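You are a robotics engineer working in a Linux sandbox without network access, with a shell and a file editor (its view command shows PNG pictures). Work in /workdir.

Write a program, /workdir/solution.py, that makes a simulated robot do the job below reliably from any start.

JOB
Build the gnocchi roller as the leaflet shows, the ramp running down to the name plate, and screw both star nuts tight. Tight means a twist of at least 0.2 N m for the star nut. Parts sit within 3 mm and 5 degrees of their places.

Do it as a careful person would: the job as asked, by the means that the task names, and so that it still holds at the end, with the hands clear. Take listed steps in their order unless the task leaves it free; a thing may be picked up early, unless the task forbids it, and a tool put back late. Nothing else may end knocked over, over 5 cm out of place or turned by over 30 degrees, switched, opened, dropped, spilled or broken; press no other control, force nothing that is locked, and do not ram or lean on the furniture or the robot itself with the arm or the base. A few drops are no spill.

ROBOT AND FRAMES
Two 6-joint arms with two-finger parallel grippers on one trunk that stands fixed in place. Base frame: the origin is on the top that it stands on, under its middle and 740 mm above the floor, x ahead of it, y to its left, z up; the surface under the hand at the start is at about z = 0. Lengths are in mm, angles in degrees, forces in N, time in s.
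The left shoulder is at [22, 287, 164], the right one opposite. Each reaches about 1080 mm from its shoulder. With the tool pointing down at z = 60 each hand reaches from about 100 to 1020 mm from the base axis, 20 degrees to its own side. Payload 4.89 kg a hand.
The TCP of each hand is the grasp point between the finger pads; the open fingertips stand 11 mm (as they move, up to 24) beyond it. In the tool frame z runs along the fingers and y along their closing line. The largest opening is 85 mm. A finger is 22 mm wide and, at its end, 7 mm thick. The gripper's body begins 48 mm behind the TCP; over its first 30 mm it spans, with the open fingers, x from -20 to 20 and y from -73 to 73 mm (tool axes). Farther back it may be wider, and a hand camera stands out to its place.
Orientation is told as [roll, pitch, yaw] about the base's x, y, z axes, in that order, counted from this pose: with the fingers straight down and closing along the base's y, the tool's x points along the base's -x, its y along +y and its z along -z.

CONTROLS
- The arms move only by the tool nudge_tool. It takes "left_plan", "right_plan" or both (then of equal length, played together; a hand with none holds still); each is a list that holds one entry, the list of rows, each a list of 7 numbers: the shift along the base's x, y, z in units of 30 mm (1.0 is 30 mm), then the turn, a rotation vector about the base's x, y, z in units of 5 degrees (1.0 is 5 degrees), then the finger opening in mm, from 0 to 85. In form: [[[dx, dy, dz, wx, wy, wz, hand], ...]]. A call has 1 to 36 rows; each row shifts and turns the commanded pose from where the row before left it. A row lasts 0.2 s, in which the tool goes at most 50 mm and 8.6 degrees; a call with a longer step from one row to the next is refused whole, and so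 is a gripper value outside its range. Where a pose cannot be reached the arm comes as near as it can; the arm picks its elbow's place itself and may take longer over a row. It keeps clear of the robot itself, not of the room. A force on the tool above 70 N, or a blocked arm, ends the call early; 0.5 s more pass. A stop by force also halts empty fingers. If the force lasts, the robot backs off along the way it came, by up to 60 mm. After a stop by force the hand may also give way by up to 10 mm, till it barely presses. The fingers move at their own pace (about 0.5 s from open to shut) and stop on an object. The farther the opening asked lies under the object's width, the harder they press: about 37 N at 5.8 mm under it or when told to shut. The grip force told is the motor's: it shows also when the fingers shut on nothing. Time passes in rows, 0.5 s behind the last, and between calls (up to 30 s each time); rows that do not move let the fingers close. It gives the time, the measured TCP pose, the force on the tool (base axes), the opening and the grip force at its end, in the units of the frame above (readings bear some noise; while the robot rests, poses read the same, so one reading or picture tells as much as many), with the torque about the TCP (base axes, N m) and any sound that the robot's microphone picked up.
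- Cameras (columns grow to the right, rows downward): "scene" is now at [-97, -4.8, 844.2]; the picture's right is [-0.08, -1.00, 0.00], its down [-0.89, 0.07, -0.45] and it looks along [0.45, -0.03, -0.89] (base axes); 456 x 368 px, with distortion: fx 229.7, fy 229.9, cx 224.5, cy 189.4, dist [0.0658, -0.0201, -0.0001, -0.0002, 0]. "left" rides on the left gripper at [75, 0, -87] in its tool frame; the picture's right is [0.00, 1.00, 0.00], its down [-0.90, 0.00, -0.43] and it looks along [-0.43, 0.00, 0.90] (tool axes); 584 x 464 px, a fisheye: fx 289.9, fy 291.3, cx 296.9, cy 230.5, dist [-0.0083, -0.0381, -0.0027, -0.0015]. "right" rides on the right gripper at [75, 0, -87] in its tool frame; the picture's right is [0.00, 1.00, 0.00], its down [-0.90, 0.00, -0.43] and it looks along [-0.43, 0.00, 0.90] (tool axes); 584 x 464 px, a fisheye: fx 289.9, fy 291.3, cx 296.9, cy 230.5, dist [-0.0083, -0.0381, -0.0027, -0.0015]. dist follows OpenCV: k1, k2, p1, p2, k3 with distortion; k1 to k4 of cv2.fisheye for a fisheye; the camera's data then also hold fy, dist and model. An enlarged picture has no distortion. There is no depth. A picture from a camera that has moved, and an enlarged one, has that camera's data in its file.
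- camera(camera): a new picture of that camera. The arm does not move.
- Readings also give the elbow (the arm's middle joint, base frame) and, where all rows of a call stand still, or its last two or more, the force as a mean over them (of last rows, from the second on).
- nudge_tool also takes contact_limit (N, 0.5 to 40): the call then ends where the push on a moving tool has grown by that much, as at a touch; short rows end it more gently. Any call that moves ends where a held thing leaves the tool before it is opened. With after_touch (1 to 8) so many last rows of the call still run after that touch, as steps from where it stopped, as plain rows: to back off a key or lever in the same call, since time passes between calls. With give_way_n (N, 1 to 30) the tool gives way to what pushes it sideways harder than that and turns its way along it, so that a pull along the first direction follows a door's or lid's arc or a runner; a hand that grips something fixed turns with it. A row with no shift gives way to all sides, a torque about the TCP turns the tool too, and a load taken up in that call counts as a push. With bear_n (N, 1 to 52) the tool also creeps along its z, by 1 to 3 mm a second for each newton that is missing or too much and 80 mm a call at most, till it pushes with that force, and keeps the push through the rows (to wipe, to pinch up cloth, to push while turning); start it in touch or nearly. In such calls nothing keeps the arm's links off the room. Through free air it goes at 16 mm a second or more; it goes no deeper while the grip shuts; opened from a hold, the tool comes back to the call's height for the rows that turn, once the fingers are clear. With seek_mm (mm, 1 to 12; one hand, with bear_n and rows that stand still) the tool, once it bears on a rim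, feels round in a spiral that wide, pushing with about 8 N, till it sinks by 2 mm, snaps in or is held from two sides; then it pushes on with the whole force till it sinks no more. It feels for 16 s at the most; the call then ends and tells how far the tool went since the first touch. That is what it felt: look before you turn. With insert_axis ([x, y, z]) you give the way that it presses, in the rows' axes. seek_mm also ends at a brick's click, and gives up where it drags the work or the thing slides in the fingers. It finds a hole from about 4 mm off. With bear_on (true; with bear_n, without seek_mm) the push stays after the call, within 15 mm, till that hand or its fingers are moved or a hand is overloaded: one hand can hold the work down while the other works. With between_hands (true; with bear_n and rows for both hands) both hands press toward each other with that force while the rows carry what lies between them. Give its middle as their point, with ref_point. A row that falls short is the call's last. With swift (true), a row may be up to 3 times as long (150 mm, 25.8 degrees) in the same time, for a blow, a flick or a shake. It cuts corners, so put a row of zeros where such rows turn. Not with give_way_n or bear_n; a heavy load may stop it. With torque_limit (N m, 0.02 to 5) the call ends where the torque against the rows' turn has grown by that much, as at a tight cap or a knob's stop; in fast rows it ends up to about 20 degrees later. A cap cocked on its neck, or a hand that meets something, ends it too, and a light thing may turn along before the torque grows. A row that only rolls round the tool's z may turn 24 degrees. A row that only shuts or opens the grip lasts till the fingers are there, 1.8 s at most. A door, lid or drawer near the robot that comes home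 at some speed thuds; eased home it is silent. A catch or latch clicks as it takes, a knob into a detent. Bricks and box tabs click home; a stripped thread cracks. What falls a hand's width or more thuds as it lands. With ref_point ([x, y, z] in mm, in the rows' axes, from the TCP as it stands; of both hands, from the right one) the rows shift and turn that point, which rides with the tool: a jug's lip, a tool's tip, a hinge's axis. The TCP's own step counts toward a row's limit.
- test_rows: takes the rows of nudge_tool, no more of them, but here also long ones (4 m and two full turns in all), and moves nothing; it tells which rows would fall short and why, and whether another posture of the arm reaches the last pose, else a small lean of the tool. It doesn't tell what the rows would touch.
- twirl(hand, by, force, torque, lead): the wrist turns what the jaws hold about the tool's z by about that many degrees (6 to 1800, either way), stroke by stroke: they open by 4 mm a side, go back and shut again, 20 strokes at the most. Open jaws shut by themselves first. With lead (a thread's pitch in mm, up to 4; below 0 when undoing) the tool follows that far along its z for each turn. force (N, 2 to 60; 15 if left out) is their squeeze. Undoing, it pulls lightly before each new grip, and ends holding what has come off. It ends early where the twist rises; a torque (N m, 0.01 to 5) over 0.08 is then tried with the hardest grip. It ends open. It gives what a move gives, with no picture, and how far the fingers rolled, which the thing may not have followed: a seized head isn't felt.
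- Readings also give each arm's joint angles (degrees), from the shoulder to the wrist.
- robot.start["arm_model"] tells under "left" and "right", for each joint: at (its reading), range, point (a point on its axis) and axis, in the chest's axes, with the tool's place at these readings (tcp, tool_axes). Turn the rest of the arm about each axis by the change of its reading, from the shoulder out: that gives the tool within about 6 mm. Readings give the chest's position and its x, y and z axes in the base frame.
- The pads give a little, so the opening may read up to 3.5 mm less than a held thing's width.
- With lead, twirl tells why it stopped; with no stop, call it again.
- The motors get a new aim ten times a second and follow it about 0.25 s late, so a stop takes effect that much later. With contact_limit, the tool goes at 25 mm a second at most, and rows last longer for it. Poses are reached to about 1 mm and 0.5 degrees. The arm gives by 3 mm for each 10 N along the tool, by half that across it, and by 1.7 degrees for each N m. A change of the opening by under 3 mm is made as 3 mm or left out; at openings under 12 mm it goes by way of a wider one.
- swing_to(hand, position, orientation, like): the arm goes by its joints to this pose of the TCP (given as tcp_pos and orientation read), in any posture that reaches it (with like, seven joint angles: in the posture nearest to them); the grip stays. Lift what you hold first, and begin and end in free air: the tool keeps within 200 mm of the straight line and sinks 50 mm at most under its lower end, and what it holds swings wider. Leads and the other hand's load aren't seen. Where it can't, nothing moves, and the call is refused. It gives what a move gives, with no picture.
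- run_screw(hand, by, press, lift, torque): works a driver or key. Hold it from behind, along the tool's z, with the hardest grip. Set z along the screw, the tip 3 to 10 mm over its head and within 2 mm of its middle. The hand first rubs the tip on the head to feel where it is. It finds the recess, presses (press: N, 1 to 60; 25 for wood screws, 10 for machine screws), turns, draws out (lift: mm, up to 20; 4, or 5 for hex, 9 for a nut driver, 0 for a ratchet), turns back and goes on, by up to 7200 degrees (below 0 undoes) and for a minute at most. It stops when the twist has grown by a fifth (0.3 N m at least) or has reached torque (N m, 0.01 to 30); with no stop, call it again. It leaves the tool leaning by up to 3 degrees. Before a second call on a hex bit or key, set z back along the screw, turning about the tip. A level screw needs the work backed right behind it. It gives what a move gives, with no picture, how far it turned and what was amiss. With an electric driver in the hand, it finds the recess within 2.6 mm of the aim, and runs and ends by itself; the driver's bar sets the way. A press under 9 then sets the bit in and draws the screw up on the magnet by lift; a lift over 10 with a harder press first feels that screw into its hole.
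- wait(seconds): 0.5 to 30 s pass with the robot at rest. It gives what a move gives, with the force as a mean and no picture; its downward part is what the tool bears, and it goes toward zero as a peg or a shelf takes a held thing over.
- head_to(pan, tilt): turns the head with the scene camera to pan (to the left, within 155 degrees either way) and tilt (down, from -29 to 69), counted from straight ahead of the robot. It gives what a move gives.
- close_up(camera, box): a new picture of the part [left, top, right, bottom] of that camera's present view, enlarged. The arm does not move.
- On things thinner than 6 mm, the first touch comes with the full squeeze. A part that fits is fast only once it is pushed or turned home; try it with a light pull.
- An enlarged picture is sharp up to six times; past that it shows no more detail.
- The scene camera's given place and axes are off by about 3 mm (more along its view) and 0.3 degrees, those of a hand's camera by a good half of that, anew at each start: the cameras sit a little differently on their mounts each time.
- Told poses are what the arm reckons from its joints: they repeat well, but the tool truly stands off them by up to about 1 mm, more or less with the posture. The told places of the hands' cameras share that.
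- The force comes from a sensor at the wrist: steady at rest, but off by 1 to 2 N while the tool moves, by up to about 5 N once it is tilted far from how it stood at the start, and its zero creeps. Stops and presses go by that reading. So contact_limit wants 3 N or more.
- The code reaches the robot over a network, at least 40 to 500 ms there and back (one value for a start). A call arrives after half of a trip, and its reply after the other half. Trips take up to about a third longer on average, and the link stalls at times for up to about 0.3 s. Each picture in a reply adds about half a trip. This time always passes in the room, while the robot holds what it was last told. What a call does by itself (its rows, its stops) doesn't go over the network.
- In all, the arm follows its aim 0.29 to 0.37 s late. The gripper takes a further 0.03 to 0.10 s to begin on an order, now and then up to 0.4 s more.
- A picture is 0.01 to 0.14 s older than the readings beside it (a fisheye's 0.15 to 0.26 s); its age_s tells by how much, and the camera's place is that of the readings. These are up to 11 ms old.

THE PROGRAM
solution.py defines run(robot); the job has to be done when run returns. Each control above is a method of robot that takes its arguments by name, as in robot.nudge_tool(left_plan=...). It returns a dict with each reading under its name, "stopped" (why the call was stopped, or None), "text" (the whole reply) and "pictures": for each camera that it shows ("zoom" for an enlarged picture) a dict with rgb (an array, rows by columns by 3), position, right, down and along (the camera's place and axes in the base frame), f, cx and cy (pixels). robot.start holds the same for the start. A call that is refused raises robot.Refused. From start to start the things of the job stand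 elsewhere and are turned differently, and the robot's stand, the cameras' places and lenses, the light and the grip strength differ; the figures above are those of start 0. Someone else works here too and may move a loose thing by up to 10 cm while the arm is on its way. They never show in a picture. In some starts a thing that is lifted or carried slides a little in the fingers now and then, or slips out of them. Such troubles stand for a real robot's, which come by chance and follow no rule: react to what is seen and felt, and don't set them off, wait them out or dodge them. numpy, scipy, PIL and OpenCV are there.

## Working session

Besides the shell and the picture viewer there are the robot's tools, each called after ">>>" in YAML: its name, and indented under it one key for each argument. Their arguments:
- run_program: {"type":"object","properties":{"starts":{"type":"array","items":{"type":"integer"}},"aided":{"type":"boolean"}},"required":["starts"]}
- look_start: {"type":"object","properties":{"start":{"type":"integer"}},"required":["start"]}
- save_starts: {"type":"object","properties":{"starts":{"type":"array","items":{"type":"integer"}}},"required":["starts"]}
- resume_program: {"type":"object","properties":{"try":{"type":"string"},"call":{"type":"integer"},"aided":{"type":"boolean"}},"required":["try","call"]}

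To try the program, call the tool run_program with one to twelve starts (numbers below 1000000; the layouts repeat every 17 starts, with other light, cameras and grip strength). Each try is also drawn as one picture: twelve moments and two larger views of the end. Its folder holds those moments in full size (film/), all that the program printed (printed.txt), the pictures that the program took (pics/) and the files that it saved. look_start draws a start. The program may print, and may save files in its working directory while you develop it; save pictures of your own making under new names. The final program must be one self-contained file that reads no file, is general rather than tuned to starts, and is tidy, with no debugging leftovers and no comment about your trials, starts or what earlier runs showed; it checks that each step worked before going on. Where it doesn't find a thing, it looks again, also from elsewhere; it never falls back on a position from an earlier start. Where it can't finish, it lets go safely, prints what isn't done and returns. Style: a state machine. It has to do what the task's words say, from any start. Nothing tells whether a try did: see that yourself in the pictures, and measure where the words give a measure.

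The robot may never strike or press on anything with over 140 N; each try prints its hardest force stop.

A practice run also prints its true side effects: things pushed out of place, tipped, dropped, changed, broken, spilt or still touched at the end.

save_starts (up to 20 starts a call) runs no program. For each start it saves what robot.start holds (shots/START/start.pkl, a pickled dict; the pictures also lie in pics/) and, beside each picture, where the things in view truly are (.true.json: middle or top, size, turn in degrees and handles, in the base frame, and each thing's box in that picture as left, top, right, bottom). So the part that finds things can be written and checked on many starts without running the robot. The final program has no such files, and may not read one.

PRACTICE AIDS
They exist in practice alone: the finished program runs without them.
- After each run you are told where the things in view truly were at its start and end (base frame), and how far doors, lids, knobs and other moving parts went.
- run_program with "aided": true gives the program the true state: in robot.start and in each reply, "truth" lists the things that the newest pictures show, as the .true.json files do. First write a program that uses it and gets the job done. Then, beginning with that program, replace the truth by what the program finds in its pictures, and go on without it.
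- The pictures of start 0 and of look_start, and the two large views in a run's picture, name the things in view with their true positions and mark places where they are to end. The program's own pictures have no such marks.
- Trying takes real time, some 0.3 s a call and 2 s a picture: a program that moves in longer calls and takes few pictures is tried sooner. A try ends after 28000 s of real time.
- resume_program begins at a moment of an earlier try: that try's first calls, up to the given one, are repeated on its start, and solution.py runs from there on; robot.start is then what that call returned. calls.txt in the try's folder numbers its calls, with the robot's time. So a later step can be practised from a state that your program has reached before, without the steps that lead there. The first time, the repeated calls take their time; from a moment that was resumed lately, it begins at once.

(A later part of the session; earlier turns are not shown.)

```bash
cd /workdir; ls; ls src dev; wc -l src/*.py dev/*.py; cat dev/mk.sh; cat src/a_geom.py
```

```text
__pycache__
dev
pics
runs
shots
solution.py
src
start0
view
dev:
col.pkl
common.py
dbg.py
dimfit.py
ex1.py
ex2.py
ex3.py
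lib0.py
meas.py
mech.py
mk.sh
mont.py
pmodels.py
t_arm.py
t_col.py
t_find.py
t_mast.py
t_reach.py
truths.pkl

src:
a_geom.py
b_shapes.py
c_arm.py
d_view.py
e_hand.py
f_kinds.py
g_world.py
  274 src/a_geom.py
  124 src/b_shapes.py
  126 src/c_arm.py
  265 src/d_view.py
   88 src/e_hand.py
  116 src/f_kinds.py
  174 src/g_world.py
   21 dev/common.py
   11 dev/dbg.py
   80 dev/dimfit.py
   29 dev/ex1.py
   33 dev/ex2.py
   26 dev/ex3.py
   58 dev/lib0.py
   12 dev/meas.py
   93 dev/mech.py
   15 dev/mont.py
   49 dev/pmodels.py
   11 dev/t_arm.py
   50 dev/t_col.py
   13 dev/t_find.py
   12 dev/t_mast.py
   29 dev/t_reach.py
 1709 total
#!/bin/bash
# mk.sh [extra files...] : solution.py = src/* + extras
cd /workdir && cat src/*.py "$@" > solution.py && python3 -m py_compile solution.py && wc -l solution.py
"""Builds the gnocchi roller: ramp, side frames, rollers, hopper, star nuts and dough pusher.

Parts are found by matching solid models to the camera pictures. Each part is measured in the
fingers and against the base before it is set in. A state machine takes the leaflet's steps.
Lengths are in mm, angles in degrees, forces in N; poses are 4 x 4 matrices in the base frame.
"""
import collections
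import copy
import enum
import functools
import itertools
from dataclasses import dataclass, field

import cv2
import numpy as np
from scipy.spatial import ConvexHull, cKDTree
from scipy.spatial.transform import Rotation


# ---------------------------------------------------------------- poses

UP = np.array([0.0, 0.0, 1.0])


def shift(x=0.0, y=0.0, z=0.0):
    pose = np.eye(4)
    pose[:3, 3] = x, y, z
    return pose


def turn(vector):
    pose = np.eye(4)
    pose[:3, :3] = Rotation.from_rotvec(vector, degrees=True).as_matrix()
    return pose


def rot_x(angle):
    return turn([angle, 0, 0])


def rot_y(angle):
    return turn([0, angle, 0])


def rot_z(angle):
    return turn([0, 0, angle])


def inv(pose):
    out = np.eye(4)
    out[:3, :3] = pose[:3, :3].T
    out[:3, 3] = -pose[:3, :3].T @ pose[:3, 3]
    return out


def apply(pose, points):
    return np.asarray(points, float) @ pose[:3, :3].T + pose[:3, 3]


def unit(vectors):
    vectors = np.asarray(vectors, float)
    return vectors / (np.linalg.norm(vectors, axis=-1, keepdims=True) + 1e-12)


def rotvec(pose):
    return Rotation.from_matrix(pose[:3, :3]).as_rotvec(degrees=True)


def twist(six):
    """The small motion with shift six[:3] and rotation vector six[3:]."""
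    return shift(*six[:3]) @ turn(six[3:])


def untwist(pose):
    return np.r_[pose[:3, 3], rotvec(pose)]


def heading(vector):
    return float(np.degrees(np.arctan2(vector[1], vector[0])))


def angle_between(a, b):
    return float(np.degrees(np.arccos(np.clip(unit(a) @ unit(b), -1, 1))))


def wrap(angle):
    return (angle + 180) % 360 - 180


def about(point, motion):
    """The motion, taken about a point instead of the origin."""
    return shift(*point) @ motion @ shift(*-np.asarray(point, float))


def aligning(a, b):
    """The shortest turn that takes direction a to direction b."""
    return turn(unit(np.cross(a, b)) * angle_between(a, b))


def lifted(pose, height):
    return shift(z=height) @ pose


# ---------------------------------------------------------------- solid models

def circle(radius, count=24):
    angles = np.arange(count) * 2 * np.pi / count
    return radius * np.c_[np.cos(angles), np.sin(angles)]


def rectangle(x, y):
    return np.array([[-x, -y], [x, -y], [x, y], [-x, y]], float)


def lattice(half_x, half_y, step):
    """Points (x, y, 0) that cover a rectangle round the origin, row by row."""
    xs, ys = (np.arange(-(half // step), half // step + 1) * step for half in (half_x, half_y))
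    return np.stack(np.meshgrid(xs, ys, [0.0], indexing="ij"), -1).reshape(-1, 3)


def level(outline, z):
    return np.c_[outline, np.full(len(outline), float(z))]


Solid = collections.namedtuple("Solid", "normals offsets middle radius corners")


class Hulls:
    """A set of convex solids, for lines of sight and for clearances."""

    def __init__(self, solids=()):
        self.solids = list(solids)

    def add(self, corners):
        planes = ConvexHull(corners).equations
        planes = planes[np.unique(planes.round(4), axis=0, return_index=True)[1]]
        middle = (corners.min(0) + corners.max(0)) / 2
        radius = np.linalg.norm(corners - middle, axis=1).max()
        self.solids.append(Solid(planes[:, :3], planes[:, 3], middle, radius, corners))

    def moved(self, pose):
        out = Hulls()
        for normals, offsets, middle, radius, corners in self.solids:
            normals = normals @ pose[:3, :3].T
            out.solids.append(Solid(normals, offsets - normals @ pose[:3, 3], apply(pose, middle), radius,
                                    apply(pose, corners)))
        return out

    def __add__(self, other):
        return Hulls(self.solids + other.solids)

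    def hides(self, points, eye, margin=-0.2):
        """Which points are hidden from the eye."""
        hidden = np.zeros(len(points), bool)
        sight = eye - points
        length = np.einsum("ij,ij->i", sight, sight)
        for normals, offsets, middle, radius, _ in self.solids:
            share = np.clip(np.einsum("ij,ij->i", middle - points, sight) / length, 0, 1)
            miss = np.linalg.norm(points + share[:, None] * sight - middle, axis=1)
            near = np.flatnonzero((miss < radius + abs(margin)) & ~hidden)
            if len(near):
                height = points[near] @ normals.T + offsets - margin
                slope = sight[near] @ normals.T
                slope[np.abs(slope) < 1e-9] = 1e-9
                cross = -height / slope
                enter = np.where(slope < 0, cross, 0).max(1).clip(0)
                leave = np.where(slope > 0, cross, 1).min(1).clip(None, 1)
                hidden[near] = enter < leave
        return hidden

    def distance(self, points, reach=30.0):
        """Each point's distance to the nearest solid, up to reach and never overrated; below 0 inside."""
        gap = np.full(len(points), reach)
        x, y, z = np.ascontiguousarray(points.T)
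        low, high = points.min(0) - reach, points.max(0) + reach
        for solid in self.solids:
            a, b = solid.corners.min(0), solid.corners.max(0)
            if np.all(a < high) and np.all(b > low):
                a, b = a - reach, b + reach
                near = np.flatnonzero((z < b[2]) & (z > a[2]) & (x < b[0]) & (x > a[0]) & (y < b[1]) & (y > a[1]))
                if len(near):
                    gap[near] = np.minimum(gap[near], (points[near] @ solid.normals.T + solid.offsets).max(1))
        return gap


class Shape:
    """A rigid thing: its edges for matching, its skin for colours, its hulls for clearances."""

    def __init__(self):
        self.hulls = Hulls()
        self.lines = []
        self.faces = []

    def line(self, a, b, sides=None):
        """An edge; with the two faces' normals it shows only where it is the outline."""
        self.lines.append(np.r_[a, b, np.zeros(6) if sides is None else np.r_[sides[0], sides[1]]])

    def loop(self, corners):
        for a, b in zip(corners, np.roll(corners, -1, 0)):
            self.line(a, b)

    def loft(self, low, high, colour, place=np.eye(4), smooth=False, rims=(True, True), solid=True):
        """The body between two anticlockwise outlines."""
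        low, high = apply(place, low), apply(place, high)
        next_low, next_high = np.roll(low, -1, 0), np.roll(high, -1, 0)
        normals = unit(np.cross(next_low - low + next_high - high, high - low + next_high - next_low))
        for i in range(len(low)):
            self.line(low[i], high[i], (normals[i - 1], normals[i]) if smooth else None)
        for outline, shown in zip((low, high), rims):
            if shown:
                self.loop(outline)
        if solid:
            self.hulls.add(np.r_[low, high])
            for i in range(len(low)):
                self.faces.append((low[i], next_low[i], next_high[i], high[i], colour))
            for outline in (low[::-1], high):
                middle = outline.mean(0)
                self.faces += [(a, b, middle, middle, colour) for a, b in zip(outline, np.roll(outline, -1, 0))]

    def prism(self, outline, z0, z1, colour, place=np.eye(4), **options):
        self.loft(level(outline, z0), level(outline, z1), colour, place, **options)

    def core(self, outline, z0, z1, colour, place=np.eye(4)):
        """A convex piece of a body whose edges are drawn apart."""
        count = len(self.lines)
        self.prism(outline, z0, z1, colour, place)
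        del self.lines[count:]

    def cone(self, r0, r1, z0, z1, colour, place=np.eye(4), rims=(True, True)):
        self.loft(level(circle(r0), z0), level(circle(r1), z1), colour, place, smooth=True, rims=rims)

    def bore(self, radius, x, y, z):
        self.loop(level(circle(radius, 16) + [x, y], z))

    def finish(self, spacing=1.6, skin_spacing=4.0):
        lines = np.array(self.lines)
        lengths = np.linalg.norm(lines[:, 3:6] - lines[:, :3], axis=1)
        counts = np.maximum(1, np.round(lengths / spacing)).astype(int)
        self.edge_line = np.repeat(np.arange(len(lines)), counts)
        self.edge_share = np.concatenate([(np.arange(n) + 0.5) / n for n in counts])
        picked = lines[self.edge_line]
        self.edge_points = picked[:, :3] + self.edge_share[:, None] * (picked[:, 3:6] - picked[:, :3])
        self.edge_ways = unit(picked[:, 3:6] - picked[:, :3])
        self.edge_sides = picked[:, 6:].reshape(-1, 2, 3)
        self.edge_lengths = (lengths / counts)[self.edge_line]
        quads = np.array([face[:4] for face in self.faces])
        areas = np.cross(quads[:, 2] - quads[:, 0], quads[:, 3] - quads[:, 1]) / 2
        total = np.cumsum(np.linalg.norm(areas, axis=1))
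        count = int(total[-1] / skin_spacing ** 2)
        which = np.searchsorted(total, (np.arange(count) + 0.5) * total[-1] / count)
        u, v = (np.arange(count) * 0.7549 % 1)[:, None], (np.arange(count) * 0.5698 % 1)[:, None]
        a, b, c, d = quads[which].transpose(1, 0, 2)
        v = np.where(np.all(c == d, axis=1, keepdims=True), 1 - np.sqrt(v), v)
        points = (a + u * (b - a)) * (1 - v) + (d + u * (c - d)) * v
        normals = unit(areas[which])
        outside = self.hulls.distance(points + 0.3 * normals) > 0
        self.skin_points, self.skin_normals = points[outside], normals[outside]
        self.skin_colours = np.array([face[4] for face in self.faces])[which][outside]
        self.points = np.r_[self.skin_points, self.edge_points[~self.edge_sides.any(axis=(1, 2))]]
        self.corners = quads.reshape(-1, 3)
        self.corners = self.corners[ConvexHull(self.corners).vertices]
        self.middle = (self.corners.min(0) + self.corners.max(0)) / 2
        self.radius = np.linalg.norm(self.corners - self.middle, axis=1).max()
        return self

    def edges_seen(self, eye):
        """Indices of the edge points that show from an eye given in the shape's own frame."""
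        facing = np.einsum("ijk,ik->ij", self.edge_sides, eye - self.edge_points)
        shown = np.flatnonzero(facing[:, 0] * facing[:, 1] <= 0)
        return shown[~self.hulls.hides(self.edge_points[shown], eye)]

    def skin_seen(self, eye):
        shown = np.flatnonzero(np.einsum("ij,ij->i", self.skin_normals, unit(eye - self.skin_points)) > 0.25)
        return shown[~self.hulls.hides(self.skin_points[shown], eye)]
```

```bash
cd /workdir; cat src/b_shapes.py src/c_arm.py
```

```text
# ---------------------------------------------------------------- the things of the job

ALONG_X = rot_y(90)
SIDEWAYS = np.array([[0, 0, 1, 0], [1, 0, 0, 0], [0, 1, 0, 0], [0, 0, 0, 1.0]])
BOARD_TOP, BASE_TOP, ROD_TOP = 16.0, 20.0, 121.0
ROD_X, ROD_Y, SLOT_Y = 49.0, 15.0, 18.5


def base_shape():
    """The name plate is on the side toward -y."""
    shape = Shape()
    shape.prism(rectangle(80, 75), 0, BASE_TOP, "teal")
    for y in (5, -45):
        shape.bore(4.75, 0, y, BASE_TOP)
    for side in (-1, 1):
        place = shift(side * ROD_X, ROD_Y)
        shape.cone(3, 3, BASE_TOP, 106, "steel", place, rims=(False, True))
        shape.cone(3, 3, 106, ROD_TOP - 1, "steel", place, rims=(False, False))
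        shape.cone(3, 2, ROD_TOP - 1, ROD_TOP, "steel", place, rims=(False, True))
        for x in (-11, 11):
            shape.prism(rectangle(2, 34) + [x, 0], BASE_TOP, BASE_TOP + 3, "teal", place)
    return shape.finish()


def ramp_shape():
    """The low end is toward -y; the pegs hang under z = 0."""
    shape = Shape()
    shape.prism(np.array([(-55, 0), (55, 0), (55, 36), (39, 36), (-55, 8.0)]), -27, 27, "wood", SIDEWAYS)
    for y in (-25, 25):
        shape.cone(4, 4, -12, 0, "steel", shift(y=y), rims=(True, False))
    return shape.finish()


def frame_shape():
    shape = Shape()
    near, far = SLOT_Y - 5.6, SLOT_Y + 5.6
    half = [(45, 0), (38, 85), (far + 2.3, 85), (far, 81), (far, 60), (near, 60), (near, 81), (near - 2.3, 85)]
    outline = np.array(half + [(-y, z) for y, z in half[::-1]], float)
    shape.prism(outline, -8, 8, "cream", SIDEWAYS, solid=False)
    shape.core(np.array([(-45, 0), (45, 0), (40, 60), (-40, 60.0)]), -8, 8, "cream", SIDEWAYS)
    shape.core(np.r_[[(-near, 59), (near, 59)], outline[6:10]], -8, 8, "cream", SIDEWAYS)
    for place in (SIDEWAYS, rot_z(180) @ SIDEWAYS):
        shape.core(np.r_[[(far, 59), (40, 59)], outline[1:4]], -8, 8, "cream", place)
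    shape.bore(3.75, 0, 0, 85)
    return shape.finish()


def roller_shape(crank):
    """The axle runs along x; a crank sits at its +x end and hangs toward -z."""
    shape = Shape()
    shape.cone(17.8, 17.8, -39, 39, "wood", ALONG_X)
    for place, end in ((ALONG_X, 88 if crank else 81), (rot_z(180) @ ALONG_X, 81)):
        shape.cone(5, 5, 39, 60.6, "steel", place, rims=(False, False))
        shape.cone(8.9, 8.9, 60.6, end, "steel", place)
    if crank:
        shape.prism(rectangle(6, 29) + [0, -22.6], 88, 93, "steel", SIDEWAYS)
        place = shift(z=-45.2) @ ALONG_X
        shape.cone(6, 8, 94, 99, "red", place, rims=(False, False))
        shape.cone(8, 8, 99, 128, "red", place, rims=(False, False))
        shape.cone(8, 5.5, 128, 132, "red", place, rims=(False, True))
    return shape.finish()


def hopper_shape():
    shape = Shape()
    for low, high, outer in ((0, 5, rectangle(63.9, 27.9)), (5, 34, rectangle(25.4, 18.4))):
        inner = rectangle(22, 15)
        shape.prism(outer, low, high, "teal", solid=False)
        for i in range(4):
            shape.core(np.array([outer[i - 1], outer[i], inner[i], inner[i - 1]]), low, high, "teal")
    for z in (0, 34):
        shape.loop(level(rectangle(22, 15), z))
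    for x, z in itertools.product((-ROD_X, ROD_X), (0, 5)):
        shape.bore(4.5, x, 0, z)
    return shape.finish()


def nut_shape():
    shape = Shape()
    shape.cone(7.5, 7.5, 0, 28, "steel", rims=(True, False))
    ring = circle(1, 36)
    star = ring * (12.15 + 0.95 * np.cos(6 * np.arctan2(ring[:, 1], ring[:, 0])))[:, None]
    shape.prism(star, 28, 42, "black", smooth=True, solid=False)
    shape.core(circle(11.3), 28, 42, "black")
    return shape.finish(spacing=1.0, skin_spacing=2.5)


def pusher_shape():
    shape = Shape()
    shape.loft(level(rectangle(19, 12), 0), level(rectangle(21, 14), 3), "brown", rims=(True, True))
    shape.prism(rectangle(21, 14), 3, 29, "brown", rims=(False, False))
    shape.prism(rectangle(27, 20), 29, 33.8, "brown")
    shape.cone(7.2, 7.2, 33.8, 41, "brown", rims=(True, False))
    for r0, r1, z0, z1 in ((7.2, 11, 41, 45), (11, 11, 45, 57.5), (11, 8.5, 57.5, 60.2)):
        shape.cone(r0, r1, z0, z1, "brown", rims=(False, False))
    return shape.finish(skin_spacing=3.0)


def board_shape(pegs=()):
    shape = Shape()
    shape.prism(rectangle(110, 135), 0, BOARD_TOP, "board")
    for x, y in pegs:
        shape.core(circle(3, 8) + [x, y], BOARD_TOP, 38, "board")
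    return shape.finish(spacing=4.0, skin_spacing=10.0)


def leaflet_shape():
    """A card that leans toward +y on a foot with two struts."""
    shape = Shape()
    shape.prism(np.array([(-97, 3), (-93, 1), (59, 262), (55, 265.0)]), -210, 210, "paper", SIDEWAYS)
    shape.prism(rectangle(210, 95) + [0, 3], 0, 4, "paper", rims=(False, True))
    for x in (-126, 126):
        shape.core(np.array([(-88, 4), (88, 4), (20, 190.0)]), x - 2, x + 2, "paper", SIDEWAYS)
    return shape.finish(spacing=6.0, skin_spacing=12.0)


def mast_shape():
    shape = Shape()
    shape.cone(52, 52, 0, 20, "black")
    shape.prism(rectangle(45, 26) + [22, 0], 20, 200, "black")
    shape.loft(level(circle(24, 12), 150), level(circle(24, 12) - [140, 0], 760), "black", smooth=True)
    return shape.finish(spacing=15.0, skin_spacing=15.0)


# ---------------------------------------------------------------- the robot's own shape

HANDS = ("left", "right")
DOWNWARD = rot_y(180)
WIDEST = 85.0
CAMERA_PLACE = np.array([75.0, 0.0, -87.0])
CAMERA_TILT = 25.5


def knuckle(gap):
    """Angle of a finger's inner link, and y and z of its far joint in the tool frame."""
    y = gap / 2 + 7.2
    angle = np.arcsin((y - 12.7) / 57.15)
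    return angle, y, 57.15 * np.cos(angle) - 76.5


def fingertip(gap):
    """How far the fingertips stand beyond the TCP."""
    return knuckle(gap)[2] + 43.9


def link_outline(a, b, radius):
    points = np.r_[circle(radius, 8) + a, circle(radius, 8) + b]
    return points[ConvexHull(points).vertices]


@functools.cache
def gripper_shape(gap):
    """The gripper in the tool frame, at an opening in whole mm."""
    shape = Shape()
    angle, y, z = knuckle(gap)
    swing = np.radians(34.8) - angle
    upper, lower = (30.6 + 31.5 * np.cos(swing), -83 + 31.5 * np.sin(swing)), (y + 16.5, z - 6)
    for place in (SIDEWAYS, rot_z(180) @ SIDEWAYS):
        shape.prism(rectangle(3.5, 18.75) + [gap / 2 + 3.5, z + 25.15], -11, 11, "black", place)
        shape.prism(rectangle(3, 18.5) + [gap / 2 + 10, z + 19], -8.5, 8.5, "black", place)
        for a, b, half in (((y, z), lower, 15), ((12.7, -76.5), (y, z), 19.5), (upper, lower, 15),
                           ((30.6, -83), upper, 7)):
            shape.prism(link_outline(a, b, 6.6), -half, half, "black", place)
    shape.prism(np.array([(-37, -103), (37, -103), (41, -78), (17, -48), (-17, -48), (-41, -78.0)]),
                -19, 19, "black", SIDEWAYS)
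    shape.prism(circle(38, 12), -160, -95, "black")
    shape.prism(rectangle(13, 16) + [-43, 0], -120, -82, "black")
    shape.in_view = Hulls(shape.hulls.solids)
    shape.prism(rectangle(13, 13), -26, 0, "black", shift(*CAMERA_PLACE) @ rot_y(-CAMERA_TILT))
    shape.prism(rectangle(22, 6) + [-32, 0], -18, -6, "black", shift(*CAMERA_PLACE) @ rot_y(-CAMERA_TILT))
    shape.finish(spacing=5.0, skin_spacing=7.0)
    return shape


def straight(start, end, step=30.0, step_angle=7.0, long_way=False):
    """Tool poses along a straight move, both ends included."""
    swing = rotvec(aligning(start[:3, 2], end[:3, 2]))
    spin = rotvec(inv(turn(swing) @ start) @ end)[2]
    spin -= 360 * np.sign(spin) * long_way
    count = int(max(np.linalg.norm(end[:3, 3] - start[:3, 3]) / step,
                    np.hypot(np.linalg.norm(swing), spin) / step_angle)) + 1
    shares = np.linspace(0, 1, count + 1)[:, None]
    poses = np.tile(np.eye(4), (count + 1, 1, 1))
    poses[:, :3, :3] = (Rotation.from_rotvec(shares * swing, degrees=True).as_matrix() @ start[:3, :3]
                        @ Rotation.from_rotvec(shares * UP * spin, degrees=True).as_matrix())
    poses[:, :3, 3] = start[:3, 3] + shares * (end[:3, 3] - start[:3, 3])
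    return poses


class Arm:
    """Where an arm's links lie for a pose of its tool, in the posture that the arm starts in."""

    wrist, hand = 100.0, 242.0

    def __init__(self, model, chest):
        points = np.array(model["point"]) + chest
        across = np.array(model["axis"][1])
        self.root = points[0]
        self.upper, self.fore = (np.linalg.norm(np.cross(points[b] - points[a], across)) for a, b in ((1, 3), (3, 4)))
        self.offset = (points[6] - points[0]) @ across
        self.ranges = np.array(model["range"])

    def posture(self, poses):
        """For each tool pose: whether it is in reach, the wrist's roll, and the links as (from, to, radius)."""
        along = poses[:, :3, 2]
        centre = poses[:, :3, 3] - self.hand * along
        out = centre - self.root
        flat = np.hypot(out[:, 0], out[:, 1])
        bearing = np.arctan2(out[:, 1], out[:, 0]) - np.arcsin(np.clip(self.offset / flat, -1, 1))
        ahead = np.c_[np.cos(bearing), np.sin(bearing), 0 * bearing]
        across = np.cross(UP, ahead)
        stub = unit(np.cross(along, across))
        wrist = centre - self.wrist * stub
        x, z = np.einsum("ij,ij->i", wrist - self.root, ahead), wrist[:, 2] - self.root[2]
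        span = np.hypot(x, z)
        bend = np.arccos(np.clip((span ** 2 - self.upper ** 2 - self.fore ** 2) / (2 * self.upper * self.fore), -1, 1))
        lean = np.arctan2(x, z) - np.arctan2(self.fore * np.sin(bend), self.upper + self.fore * np.cos(bend))
        pitch = np.degrees(lean + bend - np.arctan2(-stub[:, 2], np.einsum("ij,ij->i", stub, ahead)))
        roll = np.degrees(np.arctan2(np.einsum("ij,ij->i", poses[:, :3, 0], np.cross(along, stub)),
                                     -np.einsum("ij,ij->i", poses[:, :3, 0], stub)))
        fine = (flat > abs(self.offset) + 40) & (np.abs(np.einsum("ij,ij->i", along, across)) < 0.93)
        for joint, angle, spare in ((1, np.degrees(lean), 20), (3, np.degrees(bend), 12), (4, pitch, 10), (6, roll, 5)):
            fine &= (angle > self.ranges[joint, 0] + spare) & (angle < self.ranges[joint, 1] - spare)
        side = np.sign(self.offset) * across
        root = np.tile(self.root, (len(poses), 1))
        elbow = root + self.upper * (np.sin(lean)[:, None] * ahead + np.cos(lean)[:, None] * UP)
        links = [(root + 38 * side, root + 158 * side, 60), (root + 138 * side, elbow + 138 * side, 50),
                 (elbow + 27 * side, elbow + 147 * side, 56), (elbow + 7 * side, wrist - 127 * side, 40),
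                 (wrist - 147 * side, wrist, 42), (wrist - 10 * stub, centre, 42),
                 (centre - 20 * along, centre + 70 * along, 42)]
        return fine, roll, links

    def balls(self, poses):
        """Reach, roll, and the links as rows of balls: centres (pose, ball, 3) and radii."""
        fine, roll, links = self.posture(poses)
        centres, radii = [], []
        for a, b, radius in links:
            count = int(np.linalg.norm(b[0] - a[0]) / 25) + 2
            centres.append(a[:, None] + np.linspace(0, 1, count)[:, None] * (b - a)[:, None])
            radii += [radius] * count
        return fine, roll, np.concatenate(centres, 1), np.array(radii, float)

    def sweep(self, start, end, step=30.0, step_angle=7.0):
        """Tool poses along a straight move, rolling the way round that the wrist allows."""
        poses = straight(start, end, step, step_angle)
        if np.abs(np.diff(self.posture(poses)[1])).max() > 180:
            return straight(start, end, step, step_angle, long_way=True)
        return poses
```

```bash
cd /workdir; cat src/d_view.py src/e_hand.py
```

```text
# ---------------------------------------------------------------- pictures

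# Mean and spread of each paint's tint (against the table's) and brightness, as View.tint gives them.
PAINTS = {
    "table": ((0.0, 0.0, -0.35), (0.025, 0.04, 0.45)),
    "board": ((-0.045, -0.005, -0.1), (0.025, 0.04, 0.4)),
    "cream": ((-0.11, -0.12, 0.0), (0.04, 0.07, 0.45)),
    "paper": ((-0.19, -0.29, -0.05), (0.035, 0.05, 0.4)),
    "wood": ((0.16, 0.17, -0.5), (0.05, 0.09, 0.5)),
    "brown": ((0.22, -0.01, -1.05), (0.08, 0.11, 0.4)),
    "teal": ((-0.7, -0.26, -0.8), (0.17, 0.07, 0.6)),
    "black": ((-0.15, -0.24, -1.2), (0.08, 0.13, 0.3)),
    "red": ((0.8, -0.12, -0.8), (0.2, 0.1, 0.4)),
}
EDGE_BINS = 8


def camera_pose(picture):
    pose = shift(*picture["position"])
    pose[:3, :3] = Rotation.from_matrix(np.c_[picture["right"], picture["down"], picture["along"]]).as_matrix()
    return pose


def lens_pixels(lens, local):
    """Where points in a camera's own frame lie in its plain, distorted picture."""
    flat = np.hypot(local[:, 0], local[:, 1]) + 1e-9
    k = lens["dist"]
    if lens["model"] == "fisheye":
        angle = np.arctan2(flat, local[:, 2])
        radius = angle * (1 + k[0] * angle ** 2 + k[1] * angle ** 4)
    else:
        slope = np.minimum(flat / np.maximum(local[:, 2], 1), 1.6)
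        radius = slope * (1 + k[0] * slope ** 2 + k[1] * slope ** 4)
    return local[:, :2] * (radius / flat)[:, None] * [lens["f"], lens["fy"]] + [lens["cx"], lens["cy"]]


class View:
    """Enlarged pictures from one place of a camera, joined, with the robot's own body masked out."""

    def __init__(self, pictures, correction, table_tint):
        self.told = camera_pose(pictures[0])
        self.correct(correction)
        self.focal = max(picture["f"] for picture in pictures)
        spans = np.array([[(np.array(corner) - [p["cx"], p["cy"]]) / p["f"] * self.focal
                           for corner in ((0, 0), p["rgb"].shape[1::-1])] for p in pictures])
        self.centre = -spans[:, 0].min(0)
        self.size = np.round(spans[:, 1].max(0) + self.centre).astype(int)
        self.rgb = np.zeros((self.size[1], self.size[0], 3), np.uint8)
        self.open = np.zeros(self.rgb.shape[:2], np.uint8)
        for picture, span in zip(pictures, spans):
            scale = self.focal / picture["f"]
            warp = np.c_[scale * np.eye(2), span[0] + self.centre]
            piece = cv2.warpAffine(picture["rgb"], warp, self.size, borderMode=cv2.BORDER_REPLICATE)
            covered = cv2.warpAffine(np.ones(picture["rgb"].shape[:2], np.uint8), warp, self.size) > 0
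            shared = covered & (self.open > 0)
            if shared.sum() > 500:
                piece = cv2.convertScaleAbs(piece, alpha=self.rgb[shared].mean() / piece[shared].mean())
            self.rgb[covered], self.open[covered] = piece[covered], 1
        self.open = cv2.erode(self.open, np.ones((7, 7)), borderValue=0)
        self.tone = cv2.GaussianBlur(np.sqrt(self.rgb.astype(np.float32) + 4), (0, 0), 0.9)
        self.table_tint = table_tint
        self.edge_cache = {}

    def correct(self, correction):
        self.pose = self.told @ correction
        self.eye = self.pose[:3, 3]

    def local(self, points):
        return (points - self.eye) @ self.pose[:3, :3]

    def project(self, points):
        local = self.local(points)
        return local[..., :2] / np.maximum(local[..., 2:], 1) * self.focal + self.centre

    def pick(self, image, pixels):
        """The image's values at these pixels, those of its border where they lie outside."""
        column = (pixels[..., 0] + 0.5).astype(np.int32).clip(0, self.size[0] - 1)
        row = (pixels[..., 1] + 0.5).astype(np.int32).clip(0, self.size[1] - 1)
        return image[row, column]

    def shows(self, points):
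        return self.pick(self.open, self.project(points)) > 0

    def mask(self, corner_sets, margin):
        """Masks out convex bodies, each given by its corners."""
        for corners in corner_sets:
            depth = self.local(corners)[:, 2]
            if depth.min() > 5:
                outline = cv2.convexHull(self.project(corners).clip(-2e4, 2e4).astype(np.int32))
                cv2.fillConvexPoly(self.open, outline, 0)
                cv2.polylines(self.open, [outline], True, 0, int(2 * margin * self.focal / depth.mean()) + 3)

    def without(self, corner_sets):
        """This view with more bodies masked out."""
        other = copy.copy(self)
        other.open, other.paints = self.open.copy(), self.paints
        other.mask(corner_sets, 0.5)
        return other

    def tint(self):
        """Red against green and green against blue, as logarithms, and the brightness likewise."""
        light = 2 * np.log(cv2.GaussianBlur(self.tone, (0, 0), 0.8))
        brightness = light.mean(2)
        brightness -= np.percentile(brightness[self.open > 0], 80) if self.open.any() else 0
        return np.dstack([light[..., 0] - light[..., 1], light[..., 1] - light[..., 2], brightness])

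    def paints(self):
        """For each paint, how likely each pixel shows it."""
        tint = self.tint - np.float32([*self.table_tint, 0])
        odds = {name: (1 + np.square((tint - np.float32(mean)) / np.float32(spread)) @ np.float32([1 / 6] * 3)) ** -4.5
                / np.float32(np.prod(spread)) for name, (mean, spread) in PAINTS.items()}
        total = sum(odds.values()) + 0.3
        paints = {name: value / total for name, value in odds.items()}
        paints["cream"] = paints["cream"] + paints["paper"] * (self.rgb[..., :2].min(2) > 225)
        return paints

    def edge_maps(self, spread):
        """For each direction, how clear an edge lies within so many pixels of each pixel."""
        if not self.edge_cache:
            dx, dy = (cv2.Sobel(self.tone, cv2.CV_32F, *order, scale=1 / 8) for order in ((1, 0), (0, 1)))
            a, b = (dx * dx - dy * dy).sum(2), 2 * (dx * dy).sum(2)
            strength = np.sqrt(np.hypot(a, b))
            clear = np.clip((strength - 0.04 - 2 * np.median(strength)) / 0.25, 0, 1)
            self.edge_cache[0] = np.array([clear * np.clip((a * np.cos(angle) + b * np.sin(angle)) / (
                strength ** 2 + 1e-9) * 4 - 2.4, 0, 1) * 255 for angle in np.float32(
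                    np.arange(EDGE_BINS) * 2 * np.pi / EDGE_BINS)], np.uint8)
        if spread not in self.edge_cache:
            size = (2 * spread + 1,) * 2
            self.edge_cache[spread] = np.array([cv2.blur(cv2.dilate(layer, np.ones(size)), size)
                                                for layer in self.edge_cache[0]])
        return self.edge_cache[spread]


# ---------------------------------------------------------------- fitting a model to a picture

@dataclass
class Sighting:
    """A fitted pose: what share of the model is in view, and what shares of the edges and of the colours
    in view the picture bears out."""
    pose: np.ndarray
    seen: float
    edges: float
    colour: float

    @property
    def merit(self):
        return (0.7 * self.edges + 0.3 * self.colour) * min(1.0, 0.6 + self.seen)


def unhidden(points, view, others):
    return view.shows(points) & ~others.hides(points + 1.5 * unit(view.eye - points), view.eye, 0.3)


def edges_in_view(shape, pose, view, others):
    shown = shape.edges_seen(apply(inv(pose), view.eye))
    return shown[unhidden(apply(pose, shape.edge_points[shown]), view, others)]


def match_edges(shape, shown, pose, view, reach):
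    """For model edge points: the way across the edge, how far the picture's edge lies that way (within
    reach), how clear it is, the length that each point stands for, and the size of a pixel there."""
    points = apply(pose, shape.edge_points[shown])
    sight = points - view.eye
    across = np.cross(unit(sight), shape.edge_ways[shown] @ pose[:3, :3].T)
    lengths = shape.edge_lengths[shown] * np.linalg.norm(across, axis=1)
    across = unit(across)
    pixels = view.project(points)
    tangents = unit(view.project(points + 0.1 * np.cross(across, unit(sight))) - pixels)
    normals = np.c_[-tangents[:, 1], tangents[:, 0]]
    gain = np.einsum("ij,ij->i", view.project(points + 0.1 * across) - pixels, normals) / 0.1
    normals *= np.sign(gain)[:, None]
    pixel = 1 / np.maximum(np.abs(gain), 1e-3)
    span = max(reach / np.median(pixel), 2.0)
    steps = np.arange(-np.ceil(span) - 1, np.ceil(span) + 1.5)
    grid = (pixels[:, None] + steps[:, None] * normals[:, None]).astype(np.float32)
    profile = sum(cv2.remap(view.tone, grid + np.float32(k * tangents[:, None]), None, cv2.INTER_LINEAR,
                            borderMode=cv2.BORDER_REPLICATE) for k in (-3, -1.5, 0, 1.5, 3)) / 5
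    slope = np.linalg.norm(np.diff(profile, axis=1), axis=2)
    steps = steps[:-1] + 0.5
    peaks = (slope[:, 1:-1] >= slope[:, :-2]) & (slope[:, 1:-1] > slope[:, 2:])
    merit = peaks * np.sqrt(np.clip(slope[:, 1:-1] - 0.06, 0, 0.6)) * np.exp(-(steps[1:-1] / span) ** 2)
    best, rows = merit.argmax(1) + 1, np.arange(len(points))
    before, peak, after = slope[rows, best - 1], slope[rows, best], slope[rows, best + 1]
    offsets = steps[best] + 0.5 * (before - after) / np.minimum(before - 2 * peak + after, -1e-6)
    clear = (merit.max(1) > 0) * np.clip((peak - 0.08) / 0.2, 0, 1)
    return points, across, np.clip(offsets, -span - 1, span + 1) * pixel, clear, lengths, pixel


def edge_equations(shape, shown, pose, view, reach, frame):
    """Normal equations for a small motion of the shape, taken in the given frame."""
    points, across, offsets, clear, lengths, pixel = match_edges(shape, shown, pose, view, reach)
    ways = across @ frame[:3, :3]
    rows = np.c_[ways, np.radians(np.cross(apply(inv(frame), points), ways))]
    spread = 0.3 * reach + 0.3 * pixel
    weights = clear * lengths / 4 / (spread ** 2 + pixel ** 2 / 4) / (1 + (offsets / spread) ** 2) ** 1.5
    return rows.T @ (rows * weights[:, None]), rows.T @ (weights * offsets)


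def fit(shape, pose, view, others, slack, axes=np.eye(4), reaches=(5, 3, 2, 1.2, 0.8, 0.6)):
    """Moves a pose till the shape's edges lie on those in the picture. Slack tells how unsure the pose is,
    as shifts along and turns about the given axes, through the shape's middle."""
    frame = shift(*apply(pose, shape.middle) - axes[:3, 3]) @ axes
    stiffness = 1 / np.square(slack)
    start, moved, shown, shown_at = pose, np.zeros(6), None, None
    for reach in np.repeat(reaches, 2):
        if shown is None or np.abs(moved - shown_at).max() > 2:
            shown, shown_at = edges_in_view(shape, pose, view, others), moved
        if len(shown) < 8:
            break
        matrix, vector = edge_equations(shape, shown, pose, view, reach, frame @ shift(*moved[:3]))
        step = np.linalg.solve(matrix + np.diag(stiffness), vector - stiffness * moved)
        moved = untwist(shift(*moved[:3] + step[:3]) @ turn(step[3:]) @ turn(moved[3:]))
        pose = frame @ twist(moved) @ inv(frame) @ start
    return judge(shape, pose, view, others)


def judge(shape, pose, view, others):
    """How well the picture bears out a pose."""
    eye = apply(inv(pose), view.eye)
    facing = shape.edges_seen(eye)
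    shown = facing[unhidden(apply(pose, shape.edge_points[facing]), view, others)]
    if len(shown) < 8:
        return Sighting(pose, 0.0, 0.0, 0.0)
    _, _, offsets, clear, lengths, pixel = match_edges(shape, shown, pose, view, 0.8)
    edges = np.average(clear * np.exp(-(offsets / (0.45 + 0.7 * pixel)) ** 2), weights=lengths + 1e-6)
    skin = shape.skin_seen(eye)
    skin = skin[(shape.skin_colours[skin] != "steel") & unhidden(apply(pose, shape.skin_points[skin]), view, others)]
    colours = paint_at(view, shape.skin_colours[skin], view.project(apply(pose, shape.skin_points[skin])))
    return Sighting(pose, len(shown) / len(facing), edges, colours.mean() if len(skin) else 0.0)


def paint_at(view, colours, pixels):
    """How well these pixels (..., point, 2) show the colours that the points should have."""
    values = np.zeros(pixels.shape[:-1], np.float32)
    for colour in set(colours):
        values[..., colours == colour] = view.pick(view.paints[colour], pixels[..., colours == colour, :])
    return values


def some(indices, count):
    return indices[(np.arange(min(count, len(indices))) * 0.6180339 % 1 * len(indices)).astype(int)]


def rate_shifts(shape, pose, shifts, view, others, step):
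    """A rough merit for each shift of a pose; step is the distance between neighbouring shifts."""
    middle = shift(*np.median(shifts, axis=0)) @ pose
    eye = apply(inv(middle), view.eye)
    edges = some(edges_in_view(shape, middle, view, others), 90)
    skin = shape.skin_seen(eye)
    skin = some(skin[shape.skin_colours[skin] != "steel"], 60)
    skin = skin[unhidden(apply(middle, shape.skin_points[skin]), view, others)]
    if len(edges) < 12 or len(skin) < 6:
        return np.zeros(len(shifts))
    points = apply(middle, shape.edge_points[edges])
    ways = view.project(points + shape.edge_ways[edges] @ pose[:3, :3].T) - view.project(points)
    bins = np.round((np.arctan2(ways[:, 1], ways[:, 0]) / np.pi + 0.5) * EDGE_BINS).astype(int) % EDGE_BINS
    maps = view.edge_maps(int(np.clip(0.5 * step * view.focal / np.linalg.norm(eye - shape.middle), 1, 8)))
    pixels = view.project(apply(pose, shape.edge_points[edges]) + shifts[:, None]).round().astype(np.int32)
    clear = maps[bins, pixels[..., 1].clip(0, view.size[1] - 1), pixels[..., 0].clip(0, view.size[0] - 1)]
    colours = paint_at(view, shape.skin_colours[skin], view.project(apply(pose, shape.skin_points[skin]) + shifts[:, None]))
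    return 0.6 / 255 * np.average(clear, axis=1, weights=np.hypot(*ways.T)) + 0.4 * colours.mean(1)


# ---------------------------------------------------------------- moving and looking

class Hand:
    """One arm with its gripper and its camera."""

    def __init__(self, body, name):
        self.body, self.name = body, name
        start = body.robot.start
        self.arm = Arm(start["arm_model"][name], np.array(start["chest position"]))
        self.read(start)
        self.aim, self.opening = self.pose, WIDEST
        self.lens = start["pictures"][name]
        self.mount = inv(self.pose) @ camera_pose(self.lens)
        self.correction = np.eye(4)

    def read(self, reply):
        self.pose = shift(*reply[self.name + "_tcp_pos"])
        self.pose[:3, :3] = Rotation.from_euler("xyz", reply[self.name + "_orientation"], degrees=True).as_matrix()
        self.pose = self.pose @ DOWNWARD
        self.force = np.array(reply[self.name + "_wrist_force"])
        self.torque = np.array(reply[self.name + "_torque"])
        self.gap = reply[self.name + "_finger_gap"]

    def follow(self, poses, opening=None, still=0, **options):
        """Takes the tool through these poses, one to a row. Returns why it stopped, or None."""
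        self.opening = self.opening if opening is None else float(np.clip(opening, 0, WIDEST))
        poses = [self.aim] + list(poses)
        poses += [poses[-1]] * still
        rows = [[*(b[:3, 3] - a[:3, 3]) / 30, *rotvec(b @ inv(a)) / 5, self.opening] for a, b in zip(poses, poses[1:])]
        for piece in np.array_split(np.array(rows), (len(rows) + 35) // 36):
            reply = self.body.call("nudge_tool", **{self.name + "_plan": [piece.tolist()]}, **options)
            if reply["stopped"]:
                self.aim = self.pose
                return reply["stopped"]
        self.aim = self.pose if "bear_n" in options or "give_way_n" in options else poses[-1]
        return None

    def move(self, *targets, step=35.0, step_angle=7.0, **options):
        """Straight moves from target to target."""
        stops = [self.aim, *targets]
        poses = [p for a, b in zip(stops, stops[1:]) for p in straight(a, b, step, step_angle)[1:]]
        return self.follow(poses, **options)

    def grip(self, opening):
        self.follow([], opening, still=1)
        self.follow([], still=2)

    def settle(self, target, within=0.25):
        """Closes in on a pose till the measured pose agrees with it."""
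        for _ in range(4):
            error = target @ inv(self.pose)
            if np.linalg.norm(target[:3, 3] - self.pose[:3, 3]) < within and np.linalg.norm(rotvec(error)) < within:
                break
            self.move(error @ self.aim, step=10, still=1)

    def look(self, points, margin=10.0):
        """An enlarged view of the region of these points."""
        local = apply(inv(self.pose @ self.mount), points)
        pixels = lens_pixels(self.lens, local)
        middle = (pixels.min(0) + pixels.max(0)) / 2
        half = np.ptp(pixels, axis=0).max() / 2 + margin * self.lens["f"] / np.linalg.norm(local, axis=1).mean()
        half = np.clip(half, 50, 170)
        centre = np.array([self.lens["cx"], self.lens["cy"]])
        middle = middle.clip(centre - 215 + half, centre + 215 - half)
        box = np.r_[middle - half, middle + half].round().astype(int).tolist()
        view = View([self.body.robot.close_up(camera=self.name, box=box)["pictures"]["zoom"]], self.correction)
        view.mask([apply(self.pose, solid.corners) for solid in self.shape.in_view.solids], 1.5)
        return view

    @property
    def shape(self):
        return gripper_shape(int(np.clip(round(self.gap), 0, WIDEST)))


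class Body:
    """The robot: its two hands and its head."""

    def __init__(self, robot):
        self.robot = robot
        self.hands = [Hand(self, name) for name in HANDS]

    def call(self, control, **arguments):
        reply = self.last = getattr(self.robot, control)(**arguments)
        for hand in self.hands:
            hand.read(reply)
        return reply
```

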